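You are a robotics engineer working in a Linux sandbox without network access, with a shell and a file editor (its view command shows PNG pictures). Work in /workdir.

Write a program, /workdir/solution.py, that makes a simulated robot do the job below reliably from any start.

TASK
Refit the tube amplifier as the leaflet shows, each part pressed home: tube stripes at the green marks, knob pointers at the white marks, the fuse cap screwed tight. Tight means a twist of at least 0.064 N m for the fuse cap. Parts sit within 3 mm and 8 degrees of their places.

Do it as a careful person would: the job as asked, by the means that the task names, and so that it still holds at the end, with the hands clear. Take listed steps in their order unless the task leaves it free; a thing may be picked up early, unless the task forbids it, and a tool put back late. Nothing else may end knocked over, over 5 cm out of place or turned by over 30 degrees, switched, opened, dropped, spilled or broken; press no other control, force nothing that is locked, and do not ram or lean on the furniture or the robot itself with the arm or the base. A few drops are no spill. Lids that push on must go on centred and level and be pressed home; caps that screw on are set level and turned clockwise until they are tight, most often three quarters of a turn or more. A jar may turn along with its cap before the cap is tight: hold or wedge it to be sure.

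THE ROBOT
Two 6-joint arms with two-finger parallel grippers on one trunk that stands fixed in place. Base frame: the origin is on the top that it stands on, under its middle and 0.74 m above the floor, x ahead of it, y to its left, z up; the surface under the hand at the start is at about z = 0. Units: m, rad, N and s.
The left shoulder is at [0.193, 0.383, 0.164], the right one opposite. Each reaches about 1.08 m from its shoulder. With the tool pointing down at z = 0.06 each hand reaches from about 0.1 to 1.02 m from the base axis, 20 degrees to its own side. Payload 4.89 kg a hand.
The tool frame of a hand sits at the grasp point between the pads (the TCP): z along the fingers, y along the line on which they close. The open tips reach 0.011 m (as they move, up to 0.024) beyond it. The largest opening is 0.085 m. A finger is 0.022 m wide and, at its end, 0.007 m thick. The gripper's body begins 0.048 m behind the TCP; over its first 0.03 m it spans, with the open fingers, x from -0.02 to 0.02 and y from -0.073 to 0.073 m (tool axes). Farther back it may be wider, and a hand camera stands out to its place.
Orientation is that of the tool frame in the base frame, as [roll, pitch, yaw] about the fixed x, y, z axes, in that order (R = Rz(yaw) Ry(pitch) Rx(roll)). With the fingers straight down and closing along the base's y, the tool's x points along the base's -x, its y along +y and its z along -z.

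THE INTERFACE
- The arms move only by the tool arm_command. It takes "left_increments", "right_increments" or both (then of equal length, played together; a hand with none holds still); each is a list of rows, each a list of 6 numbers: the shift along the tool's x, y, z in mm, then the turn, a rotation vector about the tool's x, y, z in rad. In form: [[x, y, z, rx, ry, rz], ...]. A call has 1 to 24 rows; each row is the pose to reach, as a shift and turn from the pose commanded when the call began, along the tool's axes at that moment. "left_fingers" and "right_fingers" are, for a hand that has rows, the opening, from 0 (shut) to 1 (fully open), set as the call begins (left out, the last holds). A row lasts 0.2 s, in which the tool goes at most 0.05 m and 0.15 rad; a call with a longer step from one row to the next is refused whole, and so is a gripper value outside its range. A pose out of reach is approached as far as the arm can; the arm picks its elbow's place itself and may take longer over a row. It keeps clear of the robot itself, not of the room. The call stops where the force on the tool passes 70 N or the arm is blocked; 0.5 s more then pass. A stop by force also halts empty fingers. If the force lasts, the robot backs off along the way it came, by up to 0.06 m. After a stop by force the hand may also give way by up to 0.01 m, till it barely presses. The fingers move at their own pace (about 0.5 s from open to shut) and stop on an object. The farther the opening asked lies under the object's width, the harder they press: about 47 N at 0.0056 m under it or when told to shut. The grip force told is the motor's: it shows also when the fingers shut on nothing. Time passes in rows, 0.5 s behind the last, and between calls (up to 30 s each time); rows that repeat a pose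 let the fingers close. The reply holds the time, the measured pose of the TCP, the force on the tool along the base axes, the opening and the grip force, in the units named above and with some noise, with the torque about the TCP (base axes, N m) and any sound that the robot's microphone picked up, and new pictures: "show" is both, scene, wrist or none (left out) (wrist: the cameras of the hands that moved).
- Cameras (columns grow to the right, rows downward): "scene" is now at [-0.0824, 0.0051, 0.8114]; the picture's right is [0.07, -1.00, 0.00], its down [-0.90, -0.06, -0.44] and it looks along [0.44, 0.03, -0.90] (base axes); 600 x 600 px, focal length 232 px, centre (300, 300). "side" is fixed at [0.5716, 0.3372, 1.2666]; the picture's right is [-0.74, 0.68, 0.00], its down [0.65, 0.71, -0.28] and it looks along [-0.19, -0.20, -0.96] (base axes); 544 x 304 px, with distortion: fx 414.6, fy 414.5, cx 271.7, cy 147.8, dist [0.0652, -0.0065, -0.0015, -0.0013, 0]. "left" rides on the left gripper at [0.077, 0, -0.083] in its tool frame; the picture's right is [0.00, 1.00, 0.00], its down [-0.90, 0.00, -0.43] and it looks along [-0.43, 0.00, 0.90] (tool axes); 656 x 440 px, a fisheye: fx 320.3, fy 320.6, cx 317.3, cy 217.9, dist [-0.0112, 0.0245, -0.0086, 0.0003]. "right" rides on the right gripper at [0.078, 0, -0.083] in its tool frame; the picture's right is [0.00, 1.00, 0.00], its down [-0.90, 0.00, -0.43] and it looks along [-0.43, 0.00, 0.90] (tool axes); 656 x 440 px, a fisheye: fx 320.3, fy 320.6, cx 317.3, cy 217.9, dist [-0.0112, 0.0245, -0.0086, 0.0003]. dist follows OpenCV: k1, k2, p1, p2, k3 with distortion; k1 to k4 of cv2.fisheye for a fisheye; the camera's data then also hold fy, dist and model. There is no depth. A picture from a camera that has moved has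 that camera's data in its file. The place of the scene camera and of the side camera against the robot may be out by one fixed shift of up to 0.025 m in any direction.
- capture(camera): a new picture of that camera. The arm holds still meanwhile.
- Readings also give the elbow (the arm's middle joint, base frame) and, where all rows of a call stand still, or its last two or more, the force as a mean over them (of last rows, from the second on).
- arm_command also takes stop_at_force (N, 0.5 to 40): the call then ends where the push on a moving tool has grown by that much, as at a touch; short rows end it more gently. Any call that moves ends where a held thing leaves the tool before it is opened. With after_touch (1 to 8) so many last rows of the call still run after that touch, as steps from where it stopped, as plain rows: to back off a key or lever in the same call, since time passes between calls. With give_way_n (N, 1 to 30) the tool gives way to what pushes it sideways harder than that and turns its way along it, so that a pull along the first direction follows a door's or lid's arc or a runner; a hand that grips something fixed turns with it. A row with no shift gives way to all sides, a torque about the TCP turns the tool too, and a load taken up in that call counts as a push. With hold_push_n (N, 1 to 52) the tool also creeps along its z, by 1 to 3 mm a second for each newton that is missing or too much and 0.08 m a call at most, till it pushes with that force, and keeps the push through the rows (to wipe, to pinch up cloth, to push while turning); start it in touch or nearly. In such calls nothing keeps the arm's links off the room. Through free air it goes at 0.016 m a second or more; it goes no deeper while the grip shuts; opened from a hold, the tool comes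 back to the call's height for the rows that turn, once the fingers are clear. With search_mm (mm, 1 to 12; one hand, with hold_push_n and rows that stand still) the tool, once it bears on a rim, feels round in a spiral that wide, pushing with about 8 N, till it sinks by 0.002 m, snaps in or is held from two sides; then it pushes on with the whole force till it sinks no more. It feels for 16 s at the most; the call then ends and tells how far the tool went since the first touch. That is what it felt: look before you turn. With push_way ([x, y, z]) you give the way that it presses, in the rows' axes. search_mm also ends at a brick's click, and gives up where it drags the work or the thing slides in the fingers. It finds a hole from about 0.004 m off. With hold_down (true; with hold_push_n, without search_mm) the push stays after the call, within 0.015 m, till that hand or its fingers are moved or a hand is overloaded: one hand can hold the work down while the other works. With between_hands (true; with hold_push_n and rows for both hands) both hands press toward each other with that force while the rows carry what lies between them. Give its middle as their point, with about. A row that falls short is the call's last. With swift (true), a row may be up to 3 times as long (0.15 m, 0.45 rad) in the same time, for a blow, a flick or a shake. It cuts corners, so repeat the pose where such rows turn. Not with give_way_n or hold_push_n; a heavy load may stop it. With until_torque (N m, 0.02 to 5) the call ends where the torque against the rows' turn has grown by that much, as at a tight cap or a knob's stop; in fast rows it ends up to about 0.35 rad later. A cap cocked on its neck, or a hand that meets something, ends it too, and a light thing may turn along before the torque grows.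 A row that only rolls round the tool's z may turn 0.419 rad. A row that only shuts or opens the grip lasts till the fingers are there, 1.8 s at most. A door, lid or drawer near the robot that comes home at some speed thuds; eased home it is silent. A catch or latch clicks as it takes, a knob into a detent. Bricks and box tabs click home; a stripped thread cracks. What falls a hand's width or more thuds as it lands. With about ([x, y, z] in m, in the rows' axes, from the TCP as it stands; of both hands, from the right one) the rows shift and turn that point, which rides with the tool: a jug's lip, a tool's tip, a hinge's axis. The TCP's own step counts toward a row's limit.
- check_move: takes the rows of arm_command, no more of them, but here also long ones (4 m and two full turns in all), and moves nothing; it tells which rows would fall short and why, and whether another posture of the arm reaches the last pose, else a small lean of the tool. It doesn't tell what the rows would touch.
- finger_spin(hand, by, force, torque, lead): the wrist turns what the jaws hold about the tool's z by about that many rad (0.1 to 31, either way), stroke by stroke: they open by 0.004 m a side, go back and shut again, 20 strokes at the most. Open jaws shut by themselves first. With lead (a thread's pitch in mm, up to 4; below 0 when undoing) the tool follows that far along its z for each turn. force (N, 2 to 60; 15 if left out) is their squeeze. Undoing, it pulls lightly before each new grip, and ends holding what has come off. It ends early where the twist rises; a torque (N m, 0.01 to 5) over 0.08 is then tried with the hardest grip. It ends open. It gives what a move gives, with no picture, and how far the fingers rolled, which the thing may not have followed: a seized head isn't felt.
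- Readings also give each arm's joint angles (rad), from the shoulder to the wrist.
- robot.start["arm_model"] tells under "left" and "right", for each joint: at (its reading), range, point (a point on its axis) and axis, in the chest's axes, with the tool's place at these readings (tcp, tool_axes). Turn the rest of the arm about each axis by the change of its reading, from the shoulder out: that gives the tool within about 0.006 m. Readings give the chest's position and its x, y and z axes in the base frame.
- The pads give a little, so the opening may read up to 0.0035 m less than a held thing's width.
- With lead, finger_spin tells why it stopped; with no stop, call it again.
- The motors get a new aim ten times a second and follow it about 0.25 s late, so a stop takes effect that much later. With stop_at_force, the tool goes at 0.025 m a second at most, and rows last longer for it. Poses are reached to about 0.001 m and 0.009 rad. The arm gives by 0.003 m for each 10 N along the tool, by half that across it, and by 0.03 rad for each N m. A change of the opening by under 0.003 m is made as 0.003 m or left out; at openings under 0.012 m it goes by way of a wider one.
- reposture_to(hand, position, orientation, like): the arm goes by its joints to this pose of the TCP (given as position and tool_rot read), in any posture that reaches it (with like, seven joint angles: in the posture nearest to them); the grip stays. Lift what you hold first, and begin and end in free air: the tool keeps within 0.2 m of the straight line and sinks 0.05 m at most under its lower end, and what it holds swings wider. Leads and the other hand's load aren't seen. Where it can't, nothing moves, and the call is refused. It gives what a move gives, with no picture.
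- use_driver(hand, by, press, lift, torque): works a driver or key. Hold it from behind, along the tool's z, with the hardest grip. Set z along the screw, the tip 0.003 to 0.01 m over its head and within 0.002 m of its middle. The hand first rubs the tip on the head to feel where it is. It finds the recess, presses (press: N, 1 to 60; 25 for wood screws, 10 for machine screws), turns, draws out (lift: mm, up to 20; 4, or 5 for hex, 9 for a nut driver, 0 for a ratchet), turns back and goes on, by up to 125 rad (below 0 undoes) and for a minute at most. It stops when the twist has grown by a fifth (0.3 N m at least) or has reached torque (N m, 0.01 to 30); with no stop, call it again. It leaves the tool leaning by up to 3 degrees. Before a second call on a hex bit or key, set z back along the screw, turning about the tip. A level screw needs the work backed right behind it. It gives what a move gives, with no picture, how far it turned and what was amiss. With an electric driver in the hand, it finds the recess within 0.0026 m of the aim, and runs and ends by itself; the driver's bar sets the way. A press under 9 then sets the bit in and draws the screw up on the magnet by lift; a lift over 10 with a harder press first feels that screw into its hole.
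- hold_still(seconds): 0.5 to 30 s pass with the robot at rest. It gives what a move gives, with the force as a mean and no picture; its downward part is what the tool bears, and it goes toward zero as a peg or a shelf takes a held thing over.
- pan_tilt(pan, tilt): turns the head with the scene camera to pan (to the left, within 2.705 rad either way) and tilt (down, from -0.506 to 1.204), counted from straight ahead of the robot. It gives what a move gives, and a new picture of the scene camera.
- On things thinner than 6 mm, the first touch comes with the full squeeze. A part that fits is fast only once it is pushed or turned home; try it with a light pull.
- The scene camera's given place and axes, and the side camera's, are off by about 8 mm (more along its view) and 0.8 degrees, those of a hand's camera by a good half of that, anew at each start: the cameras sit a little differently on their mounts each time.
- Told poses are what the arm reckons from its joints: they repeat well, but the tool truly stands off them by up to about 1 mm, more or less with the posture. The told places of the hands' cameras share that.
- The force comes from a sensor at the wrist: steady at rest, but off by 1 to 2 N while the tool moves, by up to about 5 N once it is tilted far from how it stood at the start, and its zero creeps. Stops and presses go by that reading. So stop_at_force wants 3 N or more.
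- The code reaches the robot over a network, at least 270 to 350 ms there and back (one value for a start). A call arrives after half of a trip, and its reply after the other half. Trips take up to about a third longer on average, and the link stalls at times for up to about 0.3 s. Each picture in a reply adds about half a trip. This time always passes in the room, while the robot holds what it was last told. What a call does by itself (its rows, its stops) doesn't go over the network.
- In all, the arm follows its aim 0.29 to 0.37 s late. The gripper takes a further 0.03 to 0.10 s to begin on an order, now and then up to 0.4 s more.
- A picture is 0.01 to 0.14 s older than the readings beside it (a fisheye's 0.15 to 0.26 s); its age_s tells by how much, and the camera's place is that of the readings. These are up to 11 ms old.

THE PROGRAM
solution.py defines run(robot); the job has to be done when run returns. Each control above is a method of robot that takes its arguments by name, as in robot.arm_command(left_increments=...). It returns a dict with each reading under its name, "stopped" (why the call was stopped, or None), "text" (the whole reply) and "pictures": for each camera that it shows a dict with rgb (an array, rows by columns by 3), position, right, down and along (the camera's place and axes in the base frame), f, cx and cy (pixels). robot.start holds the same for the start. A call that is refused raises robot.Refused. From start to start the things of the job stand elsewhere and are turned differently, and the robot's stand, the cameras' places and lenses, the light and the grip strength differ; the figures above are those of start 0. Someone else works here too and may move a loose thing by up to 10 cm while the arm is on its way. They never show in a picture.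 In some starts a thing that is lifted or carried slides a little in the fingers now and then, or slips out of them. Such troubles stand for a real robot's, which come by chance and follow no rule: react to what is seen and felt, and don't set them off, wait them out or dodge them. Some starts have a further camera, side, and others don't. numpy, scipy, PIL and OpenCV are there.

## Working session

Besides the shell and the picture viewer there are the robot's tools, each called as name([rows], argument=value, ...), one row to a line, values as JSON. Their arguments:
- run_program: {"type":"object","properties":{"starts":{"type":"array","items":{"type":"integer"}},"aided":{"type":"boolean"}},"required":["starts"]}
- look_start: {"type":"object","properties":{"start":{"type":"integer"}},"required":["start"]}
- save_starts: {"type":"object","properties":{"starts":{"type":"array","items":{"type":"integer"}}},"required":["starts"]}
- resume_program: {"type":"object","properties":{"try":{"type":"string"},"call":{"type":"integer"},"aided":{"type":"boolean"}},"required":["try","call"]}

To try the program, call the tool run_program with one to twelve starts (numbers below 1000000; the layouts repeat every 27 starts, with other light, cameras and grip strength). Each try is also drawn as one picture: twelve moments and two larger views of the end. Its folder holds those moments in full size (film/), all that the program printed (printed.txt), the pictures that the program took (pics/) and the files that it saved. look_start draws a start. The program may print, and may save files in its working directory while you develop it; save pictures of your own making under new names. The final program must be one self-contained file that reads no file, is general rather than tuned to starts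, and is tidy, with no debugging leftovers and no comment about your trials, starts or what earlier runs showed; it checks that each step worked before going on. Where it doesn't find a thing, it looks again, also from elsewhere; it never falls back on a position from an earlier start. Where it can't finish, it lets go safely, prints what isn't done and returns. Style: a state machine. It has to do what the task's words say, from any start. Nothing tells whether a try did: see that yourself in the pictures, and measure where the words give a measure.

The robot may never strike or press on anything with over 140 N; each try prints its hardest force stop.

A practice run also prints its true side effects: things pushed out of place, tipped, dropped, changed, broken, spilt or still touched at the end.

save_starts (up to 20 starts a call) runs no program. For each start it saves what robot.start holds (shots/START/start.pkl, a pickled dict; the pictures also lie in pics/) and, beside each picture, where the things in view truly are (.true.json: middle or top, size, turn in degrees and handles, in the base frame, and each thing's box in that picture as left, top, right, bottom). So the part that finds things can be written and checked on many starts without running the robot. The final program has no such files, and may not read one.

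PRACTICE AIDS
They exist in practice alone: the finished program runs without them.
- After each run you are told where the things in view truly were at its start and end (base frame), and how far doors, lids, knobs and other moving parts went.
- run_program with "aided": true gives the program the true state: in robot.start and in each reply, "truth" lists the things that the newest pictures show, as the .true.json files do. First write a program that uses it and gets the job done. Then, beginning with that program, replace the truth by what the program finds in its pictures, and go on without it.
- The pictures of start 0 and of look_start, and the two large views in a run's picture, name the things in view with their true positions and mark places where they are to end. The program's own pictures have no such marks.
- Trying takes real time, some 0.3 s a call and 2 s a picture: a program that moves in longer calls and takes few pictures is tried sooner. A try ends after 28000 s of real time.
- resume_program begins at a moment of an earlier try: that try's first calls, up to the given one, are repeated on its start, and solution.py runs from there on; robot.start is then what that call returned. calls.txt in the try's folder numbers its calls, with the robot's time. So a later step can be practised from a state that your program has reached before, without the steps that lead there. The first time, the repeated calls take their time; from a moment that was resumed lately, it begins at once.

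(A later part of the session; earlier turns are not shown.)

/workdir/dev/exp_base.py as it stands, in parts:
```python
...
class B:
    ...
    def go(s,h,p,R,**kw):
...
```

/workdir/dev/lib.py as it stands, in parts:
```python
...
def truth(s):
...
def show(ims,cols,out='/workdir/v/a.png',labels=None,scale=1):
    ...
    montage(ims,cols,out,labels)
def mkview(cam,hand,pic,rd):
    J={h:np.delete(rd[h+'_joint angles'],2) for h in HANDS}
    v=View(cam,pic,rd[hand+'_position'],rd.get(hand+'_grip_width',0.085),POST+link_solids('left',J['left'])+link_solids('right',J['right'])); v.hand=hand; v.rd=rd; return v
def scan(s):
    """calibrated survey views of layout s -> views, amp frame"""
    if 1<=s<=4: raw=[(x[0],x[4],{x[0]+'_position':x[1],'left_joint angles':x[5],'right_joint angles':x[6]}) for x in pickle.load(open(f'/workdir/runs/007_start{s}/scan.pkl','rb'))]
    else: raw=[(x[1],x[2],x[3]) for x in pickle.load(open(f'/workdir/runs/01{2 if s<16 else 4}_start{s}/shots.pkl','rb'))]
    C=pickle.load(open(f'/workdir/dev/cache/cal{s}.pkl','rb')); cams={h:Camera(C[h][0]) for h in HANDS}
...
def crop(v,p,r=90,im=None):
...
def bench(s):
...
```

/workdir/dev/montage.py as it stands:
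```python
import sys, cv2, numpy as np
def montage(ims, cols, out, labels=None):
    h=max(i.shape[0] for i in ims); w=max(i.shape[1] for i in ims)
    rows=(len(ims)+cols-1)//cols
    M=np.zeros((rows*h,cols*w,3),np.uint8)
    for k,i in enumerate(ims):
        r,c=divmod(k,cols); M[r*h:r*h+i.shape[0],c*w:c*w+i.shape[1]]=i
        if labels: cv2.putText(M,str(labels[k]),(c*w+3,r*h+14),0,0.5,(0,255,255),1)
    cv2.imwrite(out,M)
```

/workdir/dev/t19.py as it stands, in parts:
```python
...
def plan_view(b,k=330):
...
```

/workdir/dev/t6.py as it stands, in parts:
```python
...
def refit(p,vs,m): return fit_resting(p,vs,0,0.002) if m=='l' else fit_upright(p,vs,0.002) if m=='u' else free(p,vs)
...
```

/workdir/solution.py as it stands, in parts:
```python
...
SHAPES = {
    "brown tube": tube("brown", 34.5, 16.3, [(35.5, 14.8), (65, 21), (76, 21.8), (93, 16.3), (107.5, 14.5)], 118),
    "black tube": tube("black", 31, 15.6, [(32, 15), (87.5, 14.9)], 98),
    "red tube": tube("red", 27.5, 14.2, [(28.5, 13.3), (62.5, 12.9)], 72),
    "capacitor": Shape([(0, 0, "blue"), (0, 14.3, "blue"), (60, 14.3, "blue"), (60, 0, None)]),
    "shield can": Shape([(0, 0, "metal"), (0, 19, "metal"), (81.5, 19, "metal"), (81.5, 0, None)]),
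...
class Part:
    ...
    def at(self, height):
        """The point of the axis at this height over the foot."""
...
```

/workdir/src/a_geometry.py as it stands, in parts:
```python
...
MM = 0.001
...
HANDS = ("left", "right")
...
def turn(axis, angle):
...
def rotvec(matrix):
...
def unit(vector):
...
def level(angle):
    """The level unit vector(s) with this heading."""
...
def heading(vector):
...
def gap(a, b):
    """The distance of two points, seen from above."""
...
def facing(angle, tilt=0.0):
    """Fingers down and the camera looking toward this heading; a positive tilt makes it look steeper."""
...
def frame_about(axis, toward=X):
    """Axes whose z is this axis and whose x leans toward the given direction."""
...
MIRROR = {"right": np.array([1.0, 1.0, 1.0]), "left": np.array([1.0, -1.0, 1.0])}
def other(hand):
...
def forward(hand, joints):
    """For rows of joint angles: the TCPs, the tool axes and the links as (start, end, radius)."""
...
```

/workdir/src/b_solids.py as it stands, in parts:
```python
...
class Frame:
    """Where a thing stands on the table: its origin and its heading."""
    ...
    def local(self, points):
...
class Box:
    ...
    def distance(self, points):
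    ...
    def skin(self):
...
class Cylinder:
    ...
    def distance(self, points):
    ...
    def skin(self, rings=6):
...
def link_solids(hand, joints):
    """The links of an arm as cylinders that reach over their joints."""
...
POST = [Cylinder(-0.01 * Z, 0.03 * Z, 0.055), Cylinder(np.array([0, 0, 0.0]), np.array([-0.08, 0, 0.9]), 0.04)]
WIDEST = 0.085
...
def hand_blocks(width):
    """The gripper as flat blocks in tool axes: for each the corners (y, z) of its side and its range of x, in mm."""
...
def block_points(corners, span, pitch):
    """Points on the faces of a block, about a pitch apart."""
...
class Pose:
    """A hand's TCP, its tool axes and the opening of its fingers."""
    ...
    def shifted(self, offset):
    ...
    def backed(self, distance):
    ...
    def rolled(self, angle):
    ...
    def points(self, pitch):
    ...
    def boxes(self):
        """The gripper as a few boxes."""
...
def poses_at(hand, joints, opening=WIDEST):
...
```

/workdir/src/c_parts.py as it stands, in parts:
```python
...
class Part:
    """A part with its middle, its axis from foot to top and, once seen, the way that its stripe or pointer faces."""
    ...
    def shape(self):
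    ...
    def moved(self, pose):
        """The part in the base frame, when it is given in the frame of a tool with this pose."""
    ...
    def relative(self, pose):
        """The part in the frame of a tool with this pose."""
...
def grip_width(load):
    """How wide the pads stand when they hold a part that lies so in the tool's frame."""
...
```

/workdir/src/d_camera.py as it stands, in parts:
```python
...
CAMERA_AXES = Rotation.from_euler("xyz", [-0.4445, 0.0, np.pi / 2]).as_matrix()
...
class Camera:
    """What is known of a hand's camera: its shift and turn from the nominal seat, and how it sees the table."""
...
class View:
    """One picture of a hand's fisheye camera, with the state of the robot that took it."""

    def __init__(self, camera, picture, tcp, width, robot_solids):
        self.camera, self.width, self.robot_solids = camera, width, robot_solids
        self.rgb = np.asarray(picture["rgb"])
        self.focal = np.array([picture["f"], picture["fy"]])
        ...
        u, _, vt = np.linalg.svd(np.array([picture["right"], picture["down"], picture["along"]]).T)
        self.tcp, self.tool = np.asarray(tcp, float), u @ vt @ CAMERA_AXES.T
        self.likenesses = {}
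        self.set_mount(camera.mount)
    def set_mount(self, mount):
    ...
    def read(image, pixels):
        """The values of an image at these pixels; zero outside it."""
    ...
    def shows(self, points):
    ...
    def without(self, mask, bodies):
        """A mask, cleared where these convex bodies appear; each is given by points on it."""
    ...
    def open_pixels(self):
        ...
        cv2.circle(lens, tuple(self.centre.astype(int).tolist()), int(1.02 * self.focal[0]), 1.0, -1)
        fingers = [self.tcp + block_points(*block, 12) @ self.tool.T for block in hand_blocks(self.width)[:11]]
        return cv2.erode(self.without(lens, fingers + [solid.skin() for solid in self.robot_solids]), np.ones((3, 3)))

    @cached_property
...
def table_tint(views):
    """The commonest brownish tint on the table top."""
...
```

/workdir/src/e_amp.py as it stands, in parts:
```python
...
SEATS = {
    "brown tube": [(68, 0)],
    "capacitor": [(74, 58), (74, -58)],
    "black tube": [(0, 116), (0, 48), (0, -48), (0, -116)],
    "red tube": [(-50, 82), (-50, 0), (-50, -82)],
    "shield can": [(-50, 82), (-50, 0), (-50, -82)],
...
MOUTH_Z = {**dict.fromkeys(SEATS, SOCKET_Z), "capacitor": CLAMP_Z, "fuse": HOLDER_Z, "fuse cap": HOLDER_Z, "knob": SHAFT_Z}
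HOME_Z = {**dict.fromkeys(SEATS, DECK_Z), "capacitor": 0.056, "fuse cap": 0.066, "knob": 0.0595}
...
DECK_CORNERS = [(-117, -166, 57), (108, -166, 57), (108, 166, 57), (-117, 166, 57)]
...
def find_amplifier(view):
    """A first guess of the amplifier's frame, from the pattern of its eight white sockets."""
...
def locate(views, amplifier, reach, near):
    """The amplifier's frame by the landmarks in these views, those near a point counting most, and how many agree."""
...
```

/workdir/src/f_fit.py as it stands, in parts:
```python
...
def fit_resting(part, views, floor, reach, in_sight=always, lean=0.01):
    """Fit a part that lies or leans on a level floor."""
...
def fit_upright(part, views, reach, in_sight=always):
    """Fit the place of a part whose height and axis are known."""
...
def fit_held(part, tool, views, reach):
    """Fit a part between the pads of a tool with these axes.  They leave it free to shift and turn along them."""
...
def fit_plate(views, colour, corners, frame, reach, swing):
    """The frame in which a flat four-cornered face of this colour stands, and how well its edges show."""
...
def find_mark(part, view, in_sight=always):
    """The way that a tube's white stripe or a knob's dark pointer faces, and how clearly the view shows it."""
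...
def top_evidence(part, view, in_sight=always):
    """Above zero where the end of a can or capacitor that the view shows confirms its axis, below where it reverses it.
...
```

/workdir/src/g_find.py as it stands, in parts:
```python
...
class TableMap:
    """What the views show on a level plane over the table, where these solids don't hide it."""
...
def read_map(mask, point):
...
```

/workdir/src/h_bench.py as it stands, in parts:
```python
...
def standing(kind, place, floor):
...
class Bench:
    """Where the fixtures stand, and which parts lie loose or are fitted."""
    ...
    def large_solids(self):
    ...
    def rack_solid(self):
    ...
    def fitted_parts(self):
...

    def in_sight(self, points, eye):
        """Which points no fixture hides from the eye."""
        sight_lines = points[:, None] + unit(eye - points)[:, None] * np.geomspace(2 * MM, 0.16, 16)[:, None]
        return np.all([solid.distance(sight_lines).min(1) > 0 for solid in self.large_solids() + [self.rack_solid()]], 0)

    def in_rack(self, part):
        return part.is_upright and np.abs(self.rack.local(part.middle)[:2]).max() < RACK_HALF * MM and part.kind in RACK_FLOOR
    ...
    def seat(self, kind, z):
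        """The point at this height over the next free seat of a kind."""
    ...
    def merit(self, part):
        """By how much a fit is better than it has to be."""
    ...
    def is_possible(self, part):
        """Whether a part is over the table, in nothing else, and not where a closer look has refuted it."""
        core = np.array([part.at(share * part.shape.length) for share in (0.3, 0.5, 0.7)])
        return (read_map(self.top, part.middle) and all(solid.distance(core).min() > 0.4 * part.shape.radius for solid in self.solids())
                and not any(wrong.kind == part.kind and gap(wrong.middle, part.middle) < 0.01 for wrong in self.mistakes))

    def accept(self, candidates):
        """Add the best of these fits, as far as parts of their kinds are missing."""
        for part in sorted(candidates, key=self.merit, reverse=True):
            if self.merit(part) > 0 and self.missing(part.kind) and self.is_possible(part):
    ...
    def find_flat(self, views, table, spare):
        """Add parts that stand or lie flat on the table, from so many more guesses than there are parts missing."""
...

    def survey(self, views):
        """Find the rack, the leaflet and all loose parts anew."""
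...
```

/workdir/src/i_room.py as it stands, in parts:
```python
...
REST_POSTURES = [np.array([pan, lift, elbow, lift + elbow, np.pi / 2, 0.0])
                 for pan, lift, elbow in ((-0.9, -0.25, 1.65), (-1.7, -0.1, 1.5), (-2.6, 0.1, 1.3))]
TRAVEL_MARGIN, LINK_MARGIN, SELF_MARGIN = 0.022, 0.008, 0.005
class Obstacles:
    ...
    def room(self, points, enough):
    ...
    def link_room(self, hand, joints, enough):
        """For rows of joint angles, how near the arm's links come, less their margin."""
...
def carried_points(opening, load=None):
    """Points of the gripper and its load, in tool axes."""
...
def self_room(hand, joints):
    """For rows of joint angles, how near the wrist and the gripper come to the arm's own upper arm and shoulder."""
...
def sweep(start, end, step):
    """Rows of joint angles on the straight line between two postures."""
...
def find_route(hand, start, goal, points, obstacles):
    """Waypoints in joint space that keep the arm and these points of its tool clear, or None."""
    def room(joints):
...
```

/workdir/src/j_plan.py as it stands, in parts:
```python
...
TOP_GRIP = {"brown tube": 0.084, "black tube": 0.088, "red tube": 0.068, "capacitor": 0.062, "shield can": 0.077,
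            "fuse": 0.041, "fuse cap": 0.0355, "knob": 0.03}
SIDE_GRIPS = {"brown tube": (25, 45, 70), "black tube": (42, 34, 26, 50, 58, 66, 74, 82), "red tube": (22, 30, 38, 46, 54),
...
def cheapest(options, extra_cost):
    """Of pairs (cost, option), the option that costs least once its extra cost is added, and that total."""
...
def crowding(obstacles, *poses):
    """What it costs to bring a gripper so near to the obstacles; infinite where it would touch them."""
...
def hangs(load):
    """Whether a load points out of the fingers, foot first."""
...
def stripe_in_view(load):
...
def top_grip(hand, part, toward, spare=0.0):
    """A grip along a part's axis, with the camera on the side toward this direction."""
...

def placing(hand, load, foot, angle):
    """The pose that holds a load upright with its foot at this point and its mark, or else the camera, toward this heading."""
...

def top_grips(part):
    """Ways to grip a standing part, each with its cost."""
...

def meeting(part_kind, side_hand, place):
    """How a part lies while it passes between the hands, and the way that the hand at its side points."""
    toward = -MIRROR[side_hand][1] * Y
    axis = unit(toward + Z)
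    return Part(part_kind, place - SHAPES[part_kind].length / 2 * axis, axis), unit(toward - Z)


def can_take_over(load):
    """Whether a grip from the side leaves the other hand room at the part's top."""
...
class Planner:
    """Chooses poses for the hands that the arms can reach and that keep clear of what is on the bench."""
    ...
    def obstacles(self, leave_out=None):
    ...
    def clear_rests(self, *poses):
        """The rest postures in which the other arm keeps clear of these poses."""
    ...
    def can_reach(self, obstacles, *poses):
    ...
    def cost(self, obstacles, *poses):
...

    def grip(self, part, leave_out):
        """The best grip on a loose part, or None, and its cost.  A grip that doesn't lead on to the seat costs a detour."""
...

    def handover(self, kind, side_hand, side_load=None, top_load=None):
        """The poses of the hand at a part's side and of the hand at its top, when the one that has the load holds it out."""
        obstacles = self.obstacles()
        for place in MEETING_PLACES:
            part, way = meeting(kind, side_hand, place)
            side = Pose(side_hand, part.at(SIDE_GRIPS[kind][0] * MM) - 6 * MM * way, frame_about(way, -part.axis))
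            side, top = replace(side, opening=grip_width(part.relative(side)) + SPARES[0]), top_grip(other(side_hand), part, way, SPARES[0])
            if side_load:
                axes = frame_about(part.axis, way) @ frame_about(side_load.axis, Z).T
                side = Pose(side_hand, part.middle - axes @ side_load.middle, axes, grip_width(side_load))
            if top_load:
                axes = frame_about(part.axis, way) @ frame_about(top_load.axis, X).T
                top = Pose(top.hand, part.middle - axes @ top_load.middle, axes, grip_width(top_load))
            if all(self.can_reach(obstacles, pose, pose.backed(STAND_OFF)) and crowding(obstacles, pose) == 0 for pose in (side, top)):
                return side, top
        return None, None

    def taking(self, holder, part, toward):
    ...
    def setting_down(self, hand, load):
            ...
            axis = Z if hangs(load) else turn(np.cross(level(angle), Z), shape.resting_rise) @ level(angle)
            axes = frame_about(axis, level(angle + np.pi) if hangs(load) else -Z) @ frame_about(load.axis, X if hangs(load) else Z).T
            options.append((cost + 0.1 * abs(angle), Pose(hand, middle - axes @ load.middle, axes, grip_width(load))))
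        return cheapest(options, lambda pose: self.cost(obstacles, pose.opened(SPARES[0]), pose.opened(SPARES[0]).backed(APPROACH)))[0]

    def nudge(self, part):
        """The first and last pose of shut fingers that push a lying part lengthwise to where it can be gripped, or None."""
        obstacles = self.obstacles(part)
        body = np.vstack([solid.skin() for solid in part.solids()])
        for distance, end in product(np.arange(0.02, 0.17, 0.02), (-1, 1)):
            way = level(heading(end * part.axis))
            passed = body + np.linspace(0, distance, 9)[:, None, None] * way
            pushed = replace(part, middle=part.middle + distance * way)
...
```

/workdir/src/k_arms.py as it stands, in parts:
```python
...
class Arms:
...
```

```bash
cd /workdir/dev; export OMP_NUM_THREADS=1 OPENBLAS_NUM_THREADS=1; cat > t21.py <<'EOF'
from lib import *
def why(P,obst,pose):
    poses=[pose,pose.backed(0.02),pose.backed(0.04),pose.backed(0.09)]
    if any(p.joints is None for p in poses): return 'ik'
    J=np.array([p.joints for p in poses]); r=min(obst.room(p.points(7),0.02) for p in poses)
    pts=np.array([p.points(20) for p in poses])
    return f"h{r*1000:.0f} s{min(99,self_room(pose.hand,J).min()*1000):.0f} l{obst.link_room(pose.hand,J,0.03).min()*1000:.0f} r"+'/'.join(f"{min(a.room(pts,0.09),a.link_room(pose.hand,J,0.09).min())*1000:.0f}" for a in P.resting[other(pose.hand)])
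if __name__=='__main__':
  for s,xy in [(0,(0.268,0.454)),(0,(0.085,-0.163)),(2,(0.658,-0.236))]:
    b=bench(s); P=Planner(b); p=min(b.loose,key=lambda p:gap(p.middle,xy)); o=P.obstacles(p); print(s,p.kind,b.leaflet)
    for h in HANDS: print(h,[(a,why(P,o,top_grip(h,p,level(np.radians(a+180)),0.011))) for a in range(-180,180,45)])
  for q in REST_POSTURES: print(forward('left',q)[0])
  V,amp,_=scan(2); p=np.array([0.658,-0.236,0.01]); vs=sorted([v for v in V if v.shows(p[None])[0]],key=lambda v:np.linalg.norm(v.place-p))[:4]
  show([crop(v,p,110)*1.2 for v in vs],4,scale=2)
  print([t for t in truth(2) if 'knob' in t['name']])
EOF
python t21.py; cat ../runs/011_start0/printed.txt | grep -i chk | cut -c1-600
```

```text
0 black tube Frame(origin=array([0.59853517, 0.00755826, 0.00050858]), angle=np.float64(-0.03523752149261207))
left [(-180, 'h20 s32 l-29 r90/90/90'), (-135, 'ik'), (-90, 'h19 s32 l-29 r90/90/90'), (-45, 'h20 s21 l-29 r90/90/90'), (0, 'h20 s10 l-29 r90/90/90'), (45, 'h20 s-7 l-29 r90/90/90'), (90, 'h19 s16 l-29 r90/90/90'), (135, 'h20 s21 l-29 r90/90/90')]
right [(-180, 'ik'), (-135, 'ik'), (-90, 'ik'), (-45, 'ik'), (0, 'ik'), (45, 'ik'), (90, 'ik'), (135, 'ik')]
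0 knob Frame(origin=array([0.59853517, 0.00755826, 0.00050858]), angle=np.float64(-0.03523752149261207))
left [(-180, 'h10 s99 l-0 r24/90/90'), (-135, 'h10 s99 l-0 r24/90/90'), (-90, 'h10 s99 l-0 r24/90/90'), (-45, 'h10 s99 l-0 r24/90/90'), (0, 'h10 s99 l-0 r24/90/90'), (45, 'h10 s99 l-0 r24/90/90'), (90, 'h10 s99 l-0 r10/85/62'), (135, 'h10 s99 l-0 r8/90/90')]
right [(-180, 'ik'), (-135, 'ik'), (-90, 'ik'), (-45, 'ik'), (0, 'ik'), (45, 'ik'), (90, 'ik'), (135, 'ik')]
2 knob Frame(origin=array([ 0.49146954, -0.02947069,  0.00027919]), angle=np.float64(-0.041407787313076726))
left [(-180, 'h-27 s99 l-55 r90/90/90'), (-135, 'h-42 s99 l-55 r90/90/90'), (-90, 'h-29 s99 l-55 r90/90/90'), (-45, 'h-28 s99 l-55 r90/90/90'), (0, 'h-28 s99 l-55 r90/90/90'), (45, 'h-42 s99 l-55 r90/90/90'), (90, 'h-29 s99 l-55 r90/90/90'), (135, 'ik')]
right [(-180, 'ik'), (-135, 'h-42 s99 l-46 r90/90/90'), (-90, 'h-29 s99 l-46 r90/90/90'), (-45, 'h-28 s99 l-46 r90/90/90'), (0, 'h-28 s99 l-46 r90/90/90'), (45, 'h-42 s99 l-46 r90/90/90'), (90, 'h-29 s99 l-46 r90/90/90'), (135, 'h-27 s99 l-46 r90/90/90')]
[[0.4018922  0.63526901 0.4004149 ]]
[[0.13569325 0.87743254 0.41150389]]
[[-0.32398175  0.80738181  0.41150389]]
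[{'name': 'pointer knob', 'centre': [0.094, -0.172, 0.01], 'size': [0.028, 0.028, 0.019], 'yaw': 15.0, 'tilt': 0, 'foot_top_z': [0.0, 0.019]}, {'name': 'pointer knob', 'centre': [0.167, -0.224, 0.01], 'size': [0.028, 0.028, 0.019], 'yaw': -113.0, 'tilt': 0, 'foot_top_z': [0.0, 0.019]}]
CHK {'stopped': None, 'text': 'every row is in reach', 'every row is in reach': ''}
CHK {'stopped': None, 'text': 'every row is in reach', 'every row is in reach': ''}
CHK {'stopped': None, 'text': 'every row is in reach', 'every row is in reach': ''}
CHK {'stopped': None, 'text': 'every row is in reach', 'every row is in reach': ''}
```

View /workdir/v/a.png

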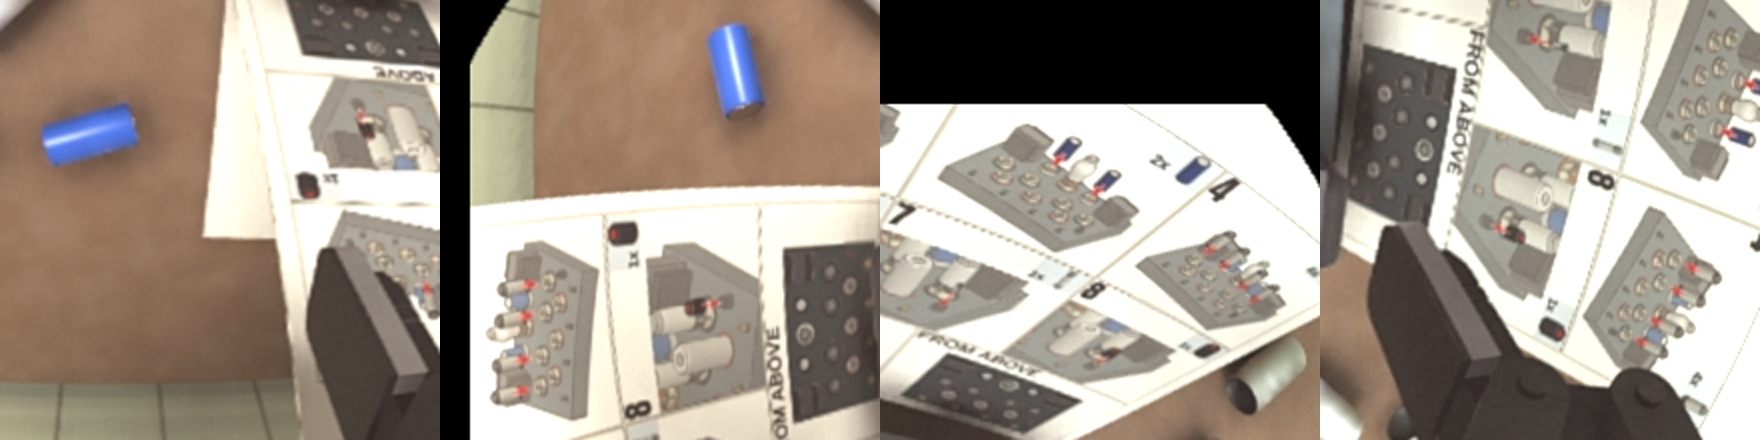

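```bash
cd /workdir/dev; export OMP_NUM_THREADS=1 OPENBLAS_NUM_THREADS=1; cat > t22.py <<'EOF'
from lib import *
for s,xy,h in [(0,(0.268,0.454),'left'),(0,(0.085,-0.163),'left')]:
    b=bench(s); P=Planner(b); p=min(b.loose,key=lambda p:gap(p.middle,xy)); o=P.obstacles(p)
    for d in (0,0.09):
        q=top_grip(h,p,-X,0.011).backed(d).joints; print(q.round(2))
        for k,(a,e,r) in enumerate(forward(h,q)[2][:6]):
            pts=np.linspace(a[0],e[0],10); D=[x.distance(pts).min()-r for x in o.solids]; print('  ',k,a[0].round(3),e[0].round(3),round(min(D)*1000),np.argmin(D),len(D))
print([(p.middle.round(3),round(p.score,2)) for p in bench(2).loose if p.kind=='knob'])
EOF
python t22.py
```

```text
[-0.85 -0.82  2.7   1.87  1.57 -0.85]
   0 [0.164 0.329 0.164] [-0.042  0.095  0.453] -3 22 67
   1 [-0.04   0.093  0.453] [-0.146  0.186  0.453] -9 22 67
   2 [-0.146  0.186  0.453] [0.101 0.467 0.336] 127 22 67
   3 [0.101 0.467 0.336] [0.202 0.379 0.336] 210 42 67
   4 [0.192 0.367 0.336] [0.268 0.454 0.336] 199 42 67
   5 [0.268 0.454 0.351] [0.268 0.454 0.211] 89 42 67
[-0.85 -0.89  2.47  1.59  1.57 -0.85]
   0 [0.164 0.329 0.164] [-0.054  0.081  0.433] -15 22 67
   1 [-0.052  0.08   0.433] [-0.157  0.172  0.433] -21 22 67
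   2 [-0.157  0.172  0.433] [0.101 0.467 0.426] 123 22 67
   3 [0.101 0.467 0.426] [0.202 0.379 0.426] 294 42 67
   4 [0.192 0.367 0.426] [0.268 0.454 0.426] 286 42 67
   5 [0.268 0.454 0.441] [0.268 0.454 0.301] 169 42 67
[1.3  0.46 1.89 2.34 1.57 1.3 ]
   0 [-0.073  0.383  0.164] [-0.022  0.202  0.546] 106 22 70
   1 [-0.024  0.202  0.546] [0.111 0.24  0.546] 101 22 70
   2 [0.111 0.24  0.546] [ 0.187 -0.03   0.272] 115 22 70
   3 [ 0.187 -0.03   0.272] [ 0.058 -0.067  0.272] 20 22 70
   4 [ 0.054 -0.052  0.272] [ 0.085 -0.163  0.272] 8 22 70
   5 [ 0.085 -0.163  0.287] [ 0.085 -0.163  0.147] 106 22 70
[1.3  0.32 1.8  2.12 1.57 1.3 ]
   0 [-0.073  0.383  0.164] [-0.036  0.254  0.567] 109 68 70
   1 [-0.038  0.253  0.567] [0.096 0.291 0.567] 151 22 70
   2 [0.096 0.291 0.567] [ 0.187 -0.03   0.362] 120 22 70
   3 [ 0.187 -0.03   0.362] [ 0.058 -0.067  0.362] 26 22 70
   4 [ 0.054 -0.052  0.362] [ 0.085 -0.163  0.362] 14 22 70
   5 [ 0.085 -0.163  0.377] [ 0.085 -0.163  0.237] 110 22 70
[(array([ 0.432, -0.272,  0.01 ]), 0.51), (array([ 0.092, -0.173,  0.01 ]), 0.5), (array([ 0.165, -0.225,  0.01 ]), 0.45), (array([ 0.658, -0.236,  0.01 ]), 0.46)]
```

```bash
cd /workdir; cat > dev/ed.py <<'EOF'
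def sub(f,a,b):
    f=f if '/' in f else '/workdir/src/'+[x for x in __import__('os').listdir('/workdir/src') if x.startswith(f)][0]
    s=open(f).read(); assert s.count(a)==1,(f,s.count(a),a); open(f,'w').write(s.replace(a,b))
EOF
cd dev; python - <<'EOF'
from ed import sub
sub('h','(LEAFLET_DEPTH + 10, LEAFLET_HALF, LEAFLET_HEIGHT / 2))','(LEAFLET_DEPTH + 50, LEAFLET_HALF + 5, LEAFLET_HEIGHT / 2))')
sub('j','''def top_grip(hand, part, toward, spare=0.0):
    """A grip along a part's axis, with the camera on the side toward this direction."""
    pose = Pose(hand, part.at(TOP_GRIP[part.kind]), frame_about(-part.axis, toward))
''','''def top_grip(hand, part, toward, spare=0.0, tilt=0.0):
    """A grip along a part's axis, with the camera on the side toward this direction."""
    pose = Pose(hand, part.at(TOP_GRIP[part.kind]), frame_about(-part.axis, toward) @ turn(Y, tilt))
''')
sub('j','''    return [(0.4 * abs(off) + 0.4 * rank, top_grip(hand, part, level(best + off), spare))
            for hand, off, (rank, spare) in product(HANDS, np.radians(np.arange(-180, 180, 7.5)), enumerate(SPARES))]
''','''    return [(0.4 * abs(off) + 0.4 * rank + 5 * abs(tilt), top_grip(hand, part, level(best + off), spare, tilt))
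            for hand, off, (rank, spare), tilt in product(HANDS, np.radians(np.arange(-180, 180, 10)), enumerate(SPARES), (0, 0.17, -0.17, 0.35, -0.35))]
''')
sub('j','self.bench.seat(load.kind, HOME_Z[load.kind]), angle).opened','self.bench.seat(load.kind, RELEASE_Z[load.kind]), angle).opened')
sub('e','''TUBES = (''','''RELEASE_Z = {**HOME_Z, "fuse": 0.066}
TUBES = (''')
sub('e',"# The height of a part's foot where it meets its seat, and where it is home.","# The height of a part's foot where it meets its seat, where it is home and where the fingers let it go.")
EOF
export OMP_NUM_THREADS=1 OPENBLAS_NUM_THREADS=1; python t9.py 2; time python t20.py
```

```text
1 16s 
0 18s fuse [250. 322.  20.] c2.1 r hd-0 tilt0 sp16 h41 t5
3 8s 
2 20s black tube [177. 361.  16.] c2.4 r hd-163 tilt17 sp11 h46 t3 | red tube [314. 149.  14.] NOGRIP nudge [-80.   4.   0.] left [-0.01 -0.1  -0.99] t2
4 12s black tube [209. 465.  15.] NOGRIP nudge [ 0. 40.  0.] right [-0.21  0.25 -0.94] t2 | fuse [265. 344.  20.] c2.1 r hd-0 tilt0 sp16 h41 t5
5 10s fuse [244. 284.  20.] c2.0 r hd-0 tilt0 sp16 h41 t5
6 12s capacitor [502.  13.  15.] c8.3 l hd126 tilt14 sp7 h30 t0 | black tube [463. 249.  15.] c5.9 l hd28 tilt15 sp16 h77 t2 | fuse [284. 299.  20.] c2.1 r hd-0 tilt0 sp16 h41 t5
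7 11s fuse [248. 294.  20.] c2.1 r hd-0 tilt0 sp16 h41 t5
9 10s black tube [474. 291.  15.] c7.6 l hd71 tilt14 sp7 h82 t1 | red tube [338. 495.  14.] c7.6 l hd8 tilt7 sp7 h53 t0 | fuse [284. 299.  20.] c2.1 r hd-0 tilt0 sp16 h41 t6
8 19s knob [ 212. -373.   10.] c2.1 l hd-122 tilt10 sp16 h30 t1
10 11s fuse [265. 272.  20.] c2.0 r hd-0 tilt0 sp16 h41 t5
12 20s black tube [412. 246.  16.] NOGRIP nudge NONE t2 | shield can [  61. -278.   20.] c2.1 l hd167 tilt31 sp7 h35 t8 | fuse [283. 300.  20.] c2.1 r hd-0 tilt0 sp16 h41 t5
11 31s red tube [400. 241.  30.] c4.3 r hd106 tilt45 sp16 h30 t1 | fuse [284. 300.  20.] c2.1 r hd-0 tilt0 sp16 h41 t5 | knob [ 129. -286.   10.] c7.0 l hd-63 tilt10 sp16 h30 t8 | knob [ 430. -154.   10.] c2.1 r hd-120 tilt20 sp16 h30 t1
14 11s black tube [386. 512.  16.] NOGRIP nudge [20.  1.  0.] left [ 0.   -0.1  -0.99] t0 | red tube [261. 255.  14.] c2.3 r hd3 tilt14 sp7 h21 t0 | fuse [238. 333.  20.] c2.1 r hd-0 tilt0 sp16 h41 t5
13 15s red tube [231. 457.  42.] c2.0 l hd-7 tilt20 sp16 h68 t1 | red tube [409. 295.  14.] NOGRIP nudge [ 58. -15.   0.] left [-0.08 -0.3  -0.95] t1 | fuse [219. 392.  20.] NOGRIP nudge NONE t0 | knob [ 103. -291.   10.] c2.1 l hd-69 tilt10 sp16 h30 t3
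15 17s red tube [220. 243.  14.] c6.2 l hd-115 tilt15 sp11 h57 t1
16 26s shield can [ 506. -201.   20.] c2.5 r hd67 tilt45 sp7 h1 t1
17 12s 
18 10s fuse [246. 275.  20.] c2.0 r hd-0 tilt0 sp16 h41 t5
20 19s capacitor [  88. -285.   15.] c6.8 l hd0 tilt45 sp16 h65 t6
19 33s 
21 10s fuse [276. 283.  20.] c2.0 r hd-0 tilt0 sp16 h41 t5
23 18s red tube [347. 195.  14.] NOGRIP nudge [120.   4.   0.] left [ 0.01 -0.21 -0.98] t2 | fuse cap [ 168. -323.   13.] c2.0 l hd-100 tilt10 sp16 h35 t4
22 25s fuse [250. 285.  20.] c2.0 r hd-0 tilt0 sp16 h41 t5
24 8s fuse [269. 275.  20.] c2.0 r hd-0 tilt0 sp16 h41 t5
25 9s 
26 27s red tube [219. 426.  42.] c2.0 l hd-41 tilt20 sp16 h68 t1 | red tube [372. 245.  14.] NOGRIP nudge NONE t0 | fuse [199. 363.  20.] NOGRIP nudge NONE t0
real	3m57.108s
user	7m15.474s
sys	0m0.169s
```

```bash
cd /workdir/dev; export OMP_NUM_THREADS=1 OPENBLAS_NUM_THREADS=1; cat > t22.py <<'EOF'
from t21 import *
from t19 import plan_view
def upto(s,kind,keep):
    b=bench(s); K=list(SEATS); p=min([p for p in b.loose if p.kind==kind],key=lambda p:gap(p.middle,keep))
    b.loose=[q for q in b.loose if K.index(q.kind)>K.index(kind) or q is p]
    b.fitted=[(k,x) for k in K[:K.index(kind)] for x in SEATS[k]]+[(kind,x) for x in SEATS[kind][:-1]]
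    return b,p
if __name__=='__main__':
    ims=[]
    for s,k,xy in [(13,'fuse',(0.219,0.392)),(26,'fuse',(0.199,0.363))]:
        b,p=upto(s,k,xy); P=Planner(b); o=P.obstacles(p)
        for h in HANDS:
            for t in (0,0.35,-0.35): print(s,h,t,[(a,why(P,o,top_grip(h,p,level(np.radians(a+180)),0.011,t))) for a in range(-180,180,90)])
    for s,k,xy in [(12,'black tube',(0.412,0.246)),(26,'red tube',(0.372,0.245))]:
        b,p=upto(s,k,xy); ims.append(plan_view(b,900)[150:600,100:700]); print(b.amplifier,b.rack,p)
    show(ims,2)
EOF
python t22.py
```

```text
13 left 0 [(-180, 'ik'), (-90, 'ik'), (0, 'ik'), (90, 'ik')]
13 left 0.35 [(-180, 'ik'), (-90, 'ik'), (0, 'h-1 s-9 l30 r90/90/90'), (90, 'ik')]
13 left -0.35 [(-180, 'h-1 s33 l30 r90/90/90'), (-90, 'ik'), (0, 'ik'), (90, 'ik')]
13 right 0 [(-180, 'h1 s99 l-12 r-74/-80/25'), (-90, 'h1 s99 l-12 r-74/-80/10'), (0, 'h1 s99 l-12 r-74/-80/-17'), (90, 'h1 s99 l-12 r-74/-80/12')]
13 right 0.35 [(-180, 'h-1 s99 l-38 r-95/-76/-29'), (-90, 'h-1 s99 l11 r-79/-66/25'), (0, 'h-1 s99 l19 r-50/-64/13'), (90, 'ik')]
13 right -0.35 [(-180, 'h-1 s99 l19 r-18/-64/54'), (-90, 'ik'), (0, 'h-1 s99 l-38 r-95/-76/-63'), (90, 'h-1 s99 l11 r-79/-40/25')]
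26 left 0 [(-180, 'ik'), (-90, 'ik'), (0, 'ik'), (90, 'ik')]
26 left 0.35 [(-180, 'ik'), (-90, 'ik'), (0, 'ik'), (90, 'ik')]
26 left -0.35 [(-180, 'ik'), (-90, 'ik'), (0, 'ik'), (90, 'ik')]
26 right 0 [(-180, 'h1 s99 l-7 r-81/-65/21'), (-90, 'h1 s99 l-7 r-81/-66/7'), (0, 'h1 s99 l-7 r-81/-65/-20'), (90, 'h1 s99 l-7 r-81/-59/8')]
26 right 0.35 [(-180, 'h-1 s99 l-27 r-104/-65/-32'), (-90, 'h-1 s99 l17 r-89/-58/23'), (0, 'h-1 s99 l17 r-65/-50/8'), (90, 'ik')]
26 right -0.35 [(-180, 'h-1 s99 l17 r-53/-50/50'), (-90, 'ik'), (0, 'h-1 s99 l-27 r-104/-65/-43'), (90, 'h-1 s99 l17 r-89/-16/23')]
Frame(origin=array([ 0.35346108,  0.05009776, -0.00027612]), angle=np.float64(-0.00010037245560378199)) Frame(origin=array([0.34939234, 0.36562611, 0.        ]), angle=np.float64(0.0014207695508015943)) Part(kind='black tube', middle=array([0.41220902, 0.24599215, 0.01550719]), axis=array([ 0.99552234, -0.09438649, -0.00514477]), mark=None, score=0.5522420067492969)
Frame(origin=array([0.35371974, 0.04972122, 0.00073392]), angle=np.float64(-0.0013556135688014078)) Frame(origin=array([0.2828347 , 0.40428509, 0.        ]), angle=np.float64(-0.3270180656478381)) Part(kind='red tube', middle=array([0.37170602, 0.24493726, 0.0138965 ]), axis=array([ 0.92167782, -0.3864012 , -0.03470026]), mark=None, score=0.6144301103839621)
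```

View /workdir/v/a.png

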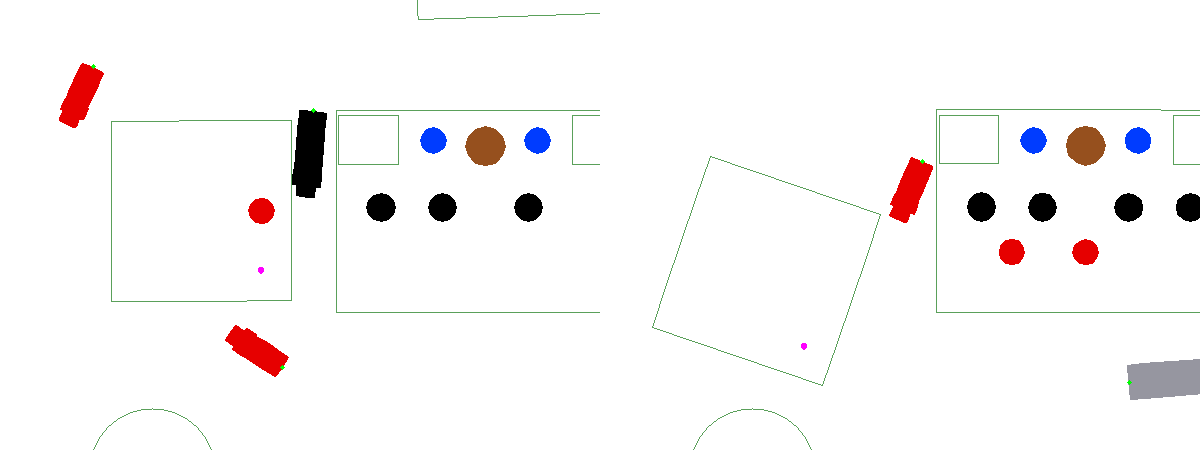

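```bash
cd /workdir/dev; python - <<'EOF'
from ed import sub
sub('j','"fuse": 0.041,','"fuse": 0.0435,')
sub('i','(-2.6, 0.1, 1.3))','(-2.8, 0.15, 1.35))')
sub('j','''        for distance, end in product(np.arange(0.02, 0.17, 0.02), (-1, 1)):
            way = level(heading(end * part.axis))
''','''        for distance, skew, end in product(np.arange(0.02, 0.17, 0.02), np.radians([0, 6, -6, 14, -14, 22, -22]), (-1, 1)):
            way = level(heading(end * part.axis) + skew)
''')
sub('j','''        """The first and last pose of shut fingers that push a lying part lengthwise to where it can be gripped, or None."""''',
'''        """The first and last pose of shut fingers that push a lying part lengthwise to where it can be gripped, and the part there."""''')
sub('j','''def top_grips(part):''','''def following(pose, before, after):
    """A pose that was planned for a part, carried along to where the part is now."""
    swing = Rotation.from_rotvec(np.cross(before.axis, after.axis)).as_matrix()
    return replace(pose, position=after.middle + swing @ (pose.position - before.middle), axes=swing @ pose.axes)


def top_grips(part):''')
sub('j','''    def handover(self, kind, side_hand, side_load=None, top_load=None):
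        """The poses of the hand at a part's side and of the hand at its top, when the one that has the load holds it out."""
        obstacles = self.obstacles()
        for place in MEETING_PLACES:
            part, way = meeting(kind, side_hand, place)
            side = Pose(side_hand, part.at(SIDE_GRIPS[kind][0] * MM) - 6 * MM * way, frame_about(way, -part.axis))
            side, top = replace(side, opening=grip_width(part.relative(side)) + SPARES[0]), top_grip(other(side_hand), part, way, SPARES[0])
            if side_load:
                axes = frame_about(part.axis, way) @ frame_about(side_load.axis, Z).T
                side = Pose(side_hand, part.middle - axes @ side_load.middle, axes, grip_width(side_load))
            if top_load:
                axes = frame_about(part.axis, way) @ frame_about(top_load.axis, X).T
                top = Pose(top.hand, part.middle - axes @ top_load.middle, axes, grip_width(top_load))
            if all(self.can_reach(obstacles, pose, pose.backed(STAND_OFF)) and crowding(obstacles, pose) == 0 for pose in (side, top)):
                return side, top
        return None, None
''','''    def meeting(self, hand, load):
        """The pose in which a hand holds its load out and the one in which the other hand would take it, or None.

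        The hands form a V: the part slants up toward the one at its top, and the other points down at its side."""
        obstacles, toward = self.obstacles(), MIRROR[hand][1] * (Y if hangs(load) else -Y)
        axis, way = unit(toward + Z), unit(toward - Z)
        for place in MEETING_PLACES:
            part = Part(load.kind, place - load.shape.length / 2 * axis, axis)
            holding = carrying(hand, load, part, way)
            taking = side_grip(other(hand), part, way) if hangs(load) else top_grip(other(hand), part, way, SPARES[0])
            if all(self.can_reach(obstacles, pose, pose.backed(STAND_OFF)) and crowding(obstacles, pose) == 0 for pose in (holding, taking)):
                return holding, taking
        return None
''')
sub('j','''def meeting(part_kind, side_hand, place):
    """How a part lies while it passes between the hands, and the way that the hand at its side points."""
    toward = -MIRROR[side_hand][1] * Y
    axis = unit(toward + Z)
    return Part(part_kind, place - SHAPES[part_kind].length / 2 * axis, axis), unit(toward - Z)


''','')
sub('j','''def placing(''','''def side_grip(hand, part, way):
    """A grip across a part near its foot, with the fingers pointing this way and the camera beyond the foot."""
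    pose = Pose(hand, part.at(SIDE_GRIPS[part.kind][0] * MM), frame_about(way, -part.axis)).backed(6 * MM)
    return replace(pose, opening=grip_width(part.relative(pose)) + SPARES[0])


def carrying(hand, load, part, way):
    """The pose that holds a load where this part is.  The camera of a hanging load, or else the fingers, point this way."""
    axes = frame_about(part.axis, way) @ frame_about(load.axis, X if hangs(load) else Z).T
    return Pose(hand, part.middle - axes @ load.middle, axes, grip_width(load))


def placing(''')
sub('j','''            axes = frame_about(axis, level(angle + np.pi) if hangs(load) else -Z) @ frame_about(load.axis, X if hangs(load) else Z).T
            options.append((cost + 0.1 * abs(angle), Pose(hand, middle - axes @ load.middle, axes, grip_width(load))))
''','''            options.append((cost + 0.1 * abs(angle), carrying(hand, load, Part(load.kind, middle, axis), -level(angle) if hangs(load) else -Z)))
''')
sub('j','''    def grip(self, part, leave_out):''','''    def overview(self, hand, load):
        """A pose from which the camera sees the amplifier's landmarks past the load, or None."""
        obstacles, amplifier, options = self.obstacles(), self.bench.amplifier, []
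        side = 0.6 * amplifier.local(self.bench.seat(load.kind, 0.0))[1]
        for x, off in product((-0.02, 0.03, 0.08), np.radians([0, 25, -25, 50, -50])):
            pose = Pose(hand, amplifier([x, side, 0.2]), facing(amplifier.angle + off, 0.15), grip_width(load))
            options.append((abs(off) + 10 * x, self.lifted(pose, load)))
        return cheapest(options, lambda pose: self.cost(obstacles, pose))[0]

    def grip(self, part, leave_out):''')
sub('h','''    def in_rack(self, part):''','''    def sight_of(self, part):
        """A test like in_sight for the points of a loose part, which the other parts may hide as well."""
        others = [solid for thing in self.loose + self.fitted_parts() if thing is not part and gap(thing.middle, part.middle) < 0.2
                  for solid in thing.solids()]
        return lambda points, eye: self.in_sight(points, eye, others)

    def in_rack(self, part):''')
sub('h','''    def in_sight(self, points, eye):''','''    def in_sight(self, points, eye, others=()):''')
sub('h','for solid in self.large_solids() + [self.rack_solid()]], 0)','for solid in [*self.large_solids(), self.rack_solid(), *others]], 0)')
sub('h','''        """Whether a part is over the table, in nothing else, and not where a closer look has refuted it."""
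        core = np.array([part.at(share * part.shape.length) for share in (0.3, 0.5, 0.7)])
        return (read_map(self.top, part.middle) and all(solid.distance(core).min() > 0.4 * part.shape.radius for solid in self.solids())
                and not any(wrong.kind == part.kind and gap(wrong.middle, part.middle) < 0.01 for wrong in self.mistakes))
''','''        """Whether a part is over the table and in nothing else."""
        core = np.array([part.at(share * part.shape.length) for share in (0.3, 0.5, 0.7)])
        return read_map(self.top, part.middle) and all(solid.distance(core).min() > 0.4 * part.shape.radius for solid in self.solids())

    def refutations(self, part):
        """How often a closer look has shown that there is no such part at this place."""
        return sum(wrong.kind == part.kind and gap(wrong.middle, part.middle) < 0.01 for wrong in self.mistakes)
''')
sub('h','sorted(candidates, key=self.merit, reverse=True)','sorted(candidates, key=lambda part: self.refutations(part) - self.merit(part))')
sub('h','''    def survey(self, views):''','''    def refit(self, part, views, reach):
        """A loose part, fitted anew to these views."""
        if part.is_upright:
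            return fit_upright(part, views, reach, self.sight_of(part))
        return fit_resting(part, views, 0.0, reach, self.sight_of(part), lean=0.01 + 0.2 * abs(part.axis[2]))

    def survey(self, views):''')
EOF
cat > ../src/k_arms.py <<'EOF'


# ---------------------------------------------------------------- driving the arms

ROW_SHIFT, ROW_TURN, ROWS_PER_CALL = 0.044, 0.13, 22


class Setback(Exception):
    """A step did not work out."""


class OutOfReach(Setback):
    def __init__(self, pose):
        super().__init__(f"the {pose.hand} arm fell short of {pose.position.round(3)}")
        self.pose = pose


def stations(rows):
    """Shares of a way that is so many rows long.  The last steps are short, so that the arm settles on its aim."""
    left = np.r_[np.linspace(rows, 0.27, max(int(np.ceil(rows - 0.27)), 0) + 1)[1:], 0.09, 0.0]
    return 1 - left[left < rows] / rows if rows > 0 else np.ones(1)


class Arms:
    """The robot's two arms: their state, their loads, their cameras and their moves."""

    def __init__(self, robot):
        self.robot, self.reading = robot, dict(robot.start)
        self.cameras = {hand: Camera() for hand in HANDS}
        self.load = dict.fromkeys(HANDS)
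        self.snaps = 0

    def pose(self, hand):
        axes = Rotation.from_euler("xyz", self.reading[f"{hand}_tool_rot"]).as_matrix()
        return Pose(hand, np.array(self.reading[f"{hand}_position"], float), axes, self.reading[f"{hand}_grip_width"])

    def joints(self, hand):
        joints = self.pose(hand).joints
        return np.delete(self.reading[f"{hand}_joint angles"], 2) if joints is None else joints

    def twist(self, hand):
        """The torque with which the tool turns its load clockwise, seen from above."""
        return self.reading[f"{hand}_wrist_torque"][2]

    def carried(self, hand):
        """The hand's load in the base frame."""
        return self.load[hand].moved(self.pose(hand))

    def solids(self, hand):
        return link_solids(hand, self.joints(hand)) + self.pose(hand).boxes() + (self.carried(hand).solids() if self.load[hand] else [])

    def note(self, reply):
        """Take in the readings of a reply, and notice a load that has left its hand."""
        self.reading.update(reply)
        self.snaps += "heard: snap" in reply["text"]
        for hand, load in self.load.items():
            if load and self.pose(hand).opening < 0.5 * grip_width(load):
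                self.load[hand] = None
                raise Setback(f"the {load.kind} slipped out of the {hand} hand")

    def look(self, hand):
        self.note(self.robot.capture(camera=hand))
        robot = POST + link_solids(hand, self.joints(hand)) + link_solids(other(hand), self.joints(other(hand)))
        return View(self.cameras[hand], self.reading["pictures"][hand], self.pose(hand), robot, self.pose(other(hand)))

    def play(self, poses, opening=None, **options):
        """Take a tool through these poses.  Returns whether the robot stopped on the way."""
        hand = poses[0].hand
        if opening is not None:
            options[f"{hand}_fingers"] = float(np.clip(opening / WIDEST, 0, 1))
        for first in range(0, len(poses), ROWS_PER_CALL):
            start, batch = self.pose(hand), poses[first:first + ROWS_PER_CALL]
            rows = [np.r_[(pose.position - start.position) @ start.axes / MM, rotvec(start.axes.T @ pose.axes)].tolist() for pose in batch]
            try:
                self.note(self.robot.arm_command(**{f"{hand}_increments": rows}, **options))
            except self.robot.Refused as refusal:
                raise Setback(f"the {hand} arm refused a move: {refusal}") from None
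            if "out of reach" in self.reading["text"] and np.linalg.norm(self.pose(hand).position - batch[-1].position) > 3 * MM:
                raise OutOfReach(poses[-1])
            if self.reading["stopped"]:
                return True
        return False

    def line(self, goal, step=ROW_SHIFT, **options):
        """Move a tool in a straight line, by this much a row.  Returns whether the robot stopped on the way."""
        start = self.pose(goal.hand)
        shift, swing = goal.position - start.position, rotvec(goal.axes @ start.axes.T)
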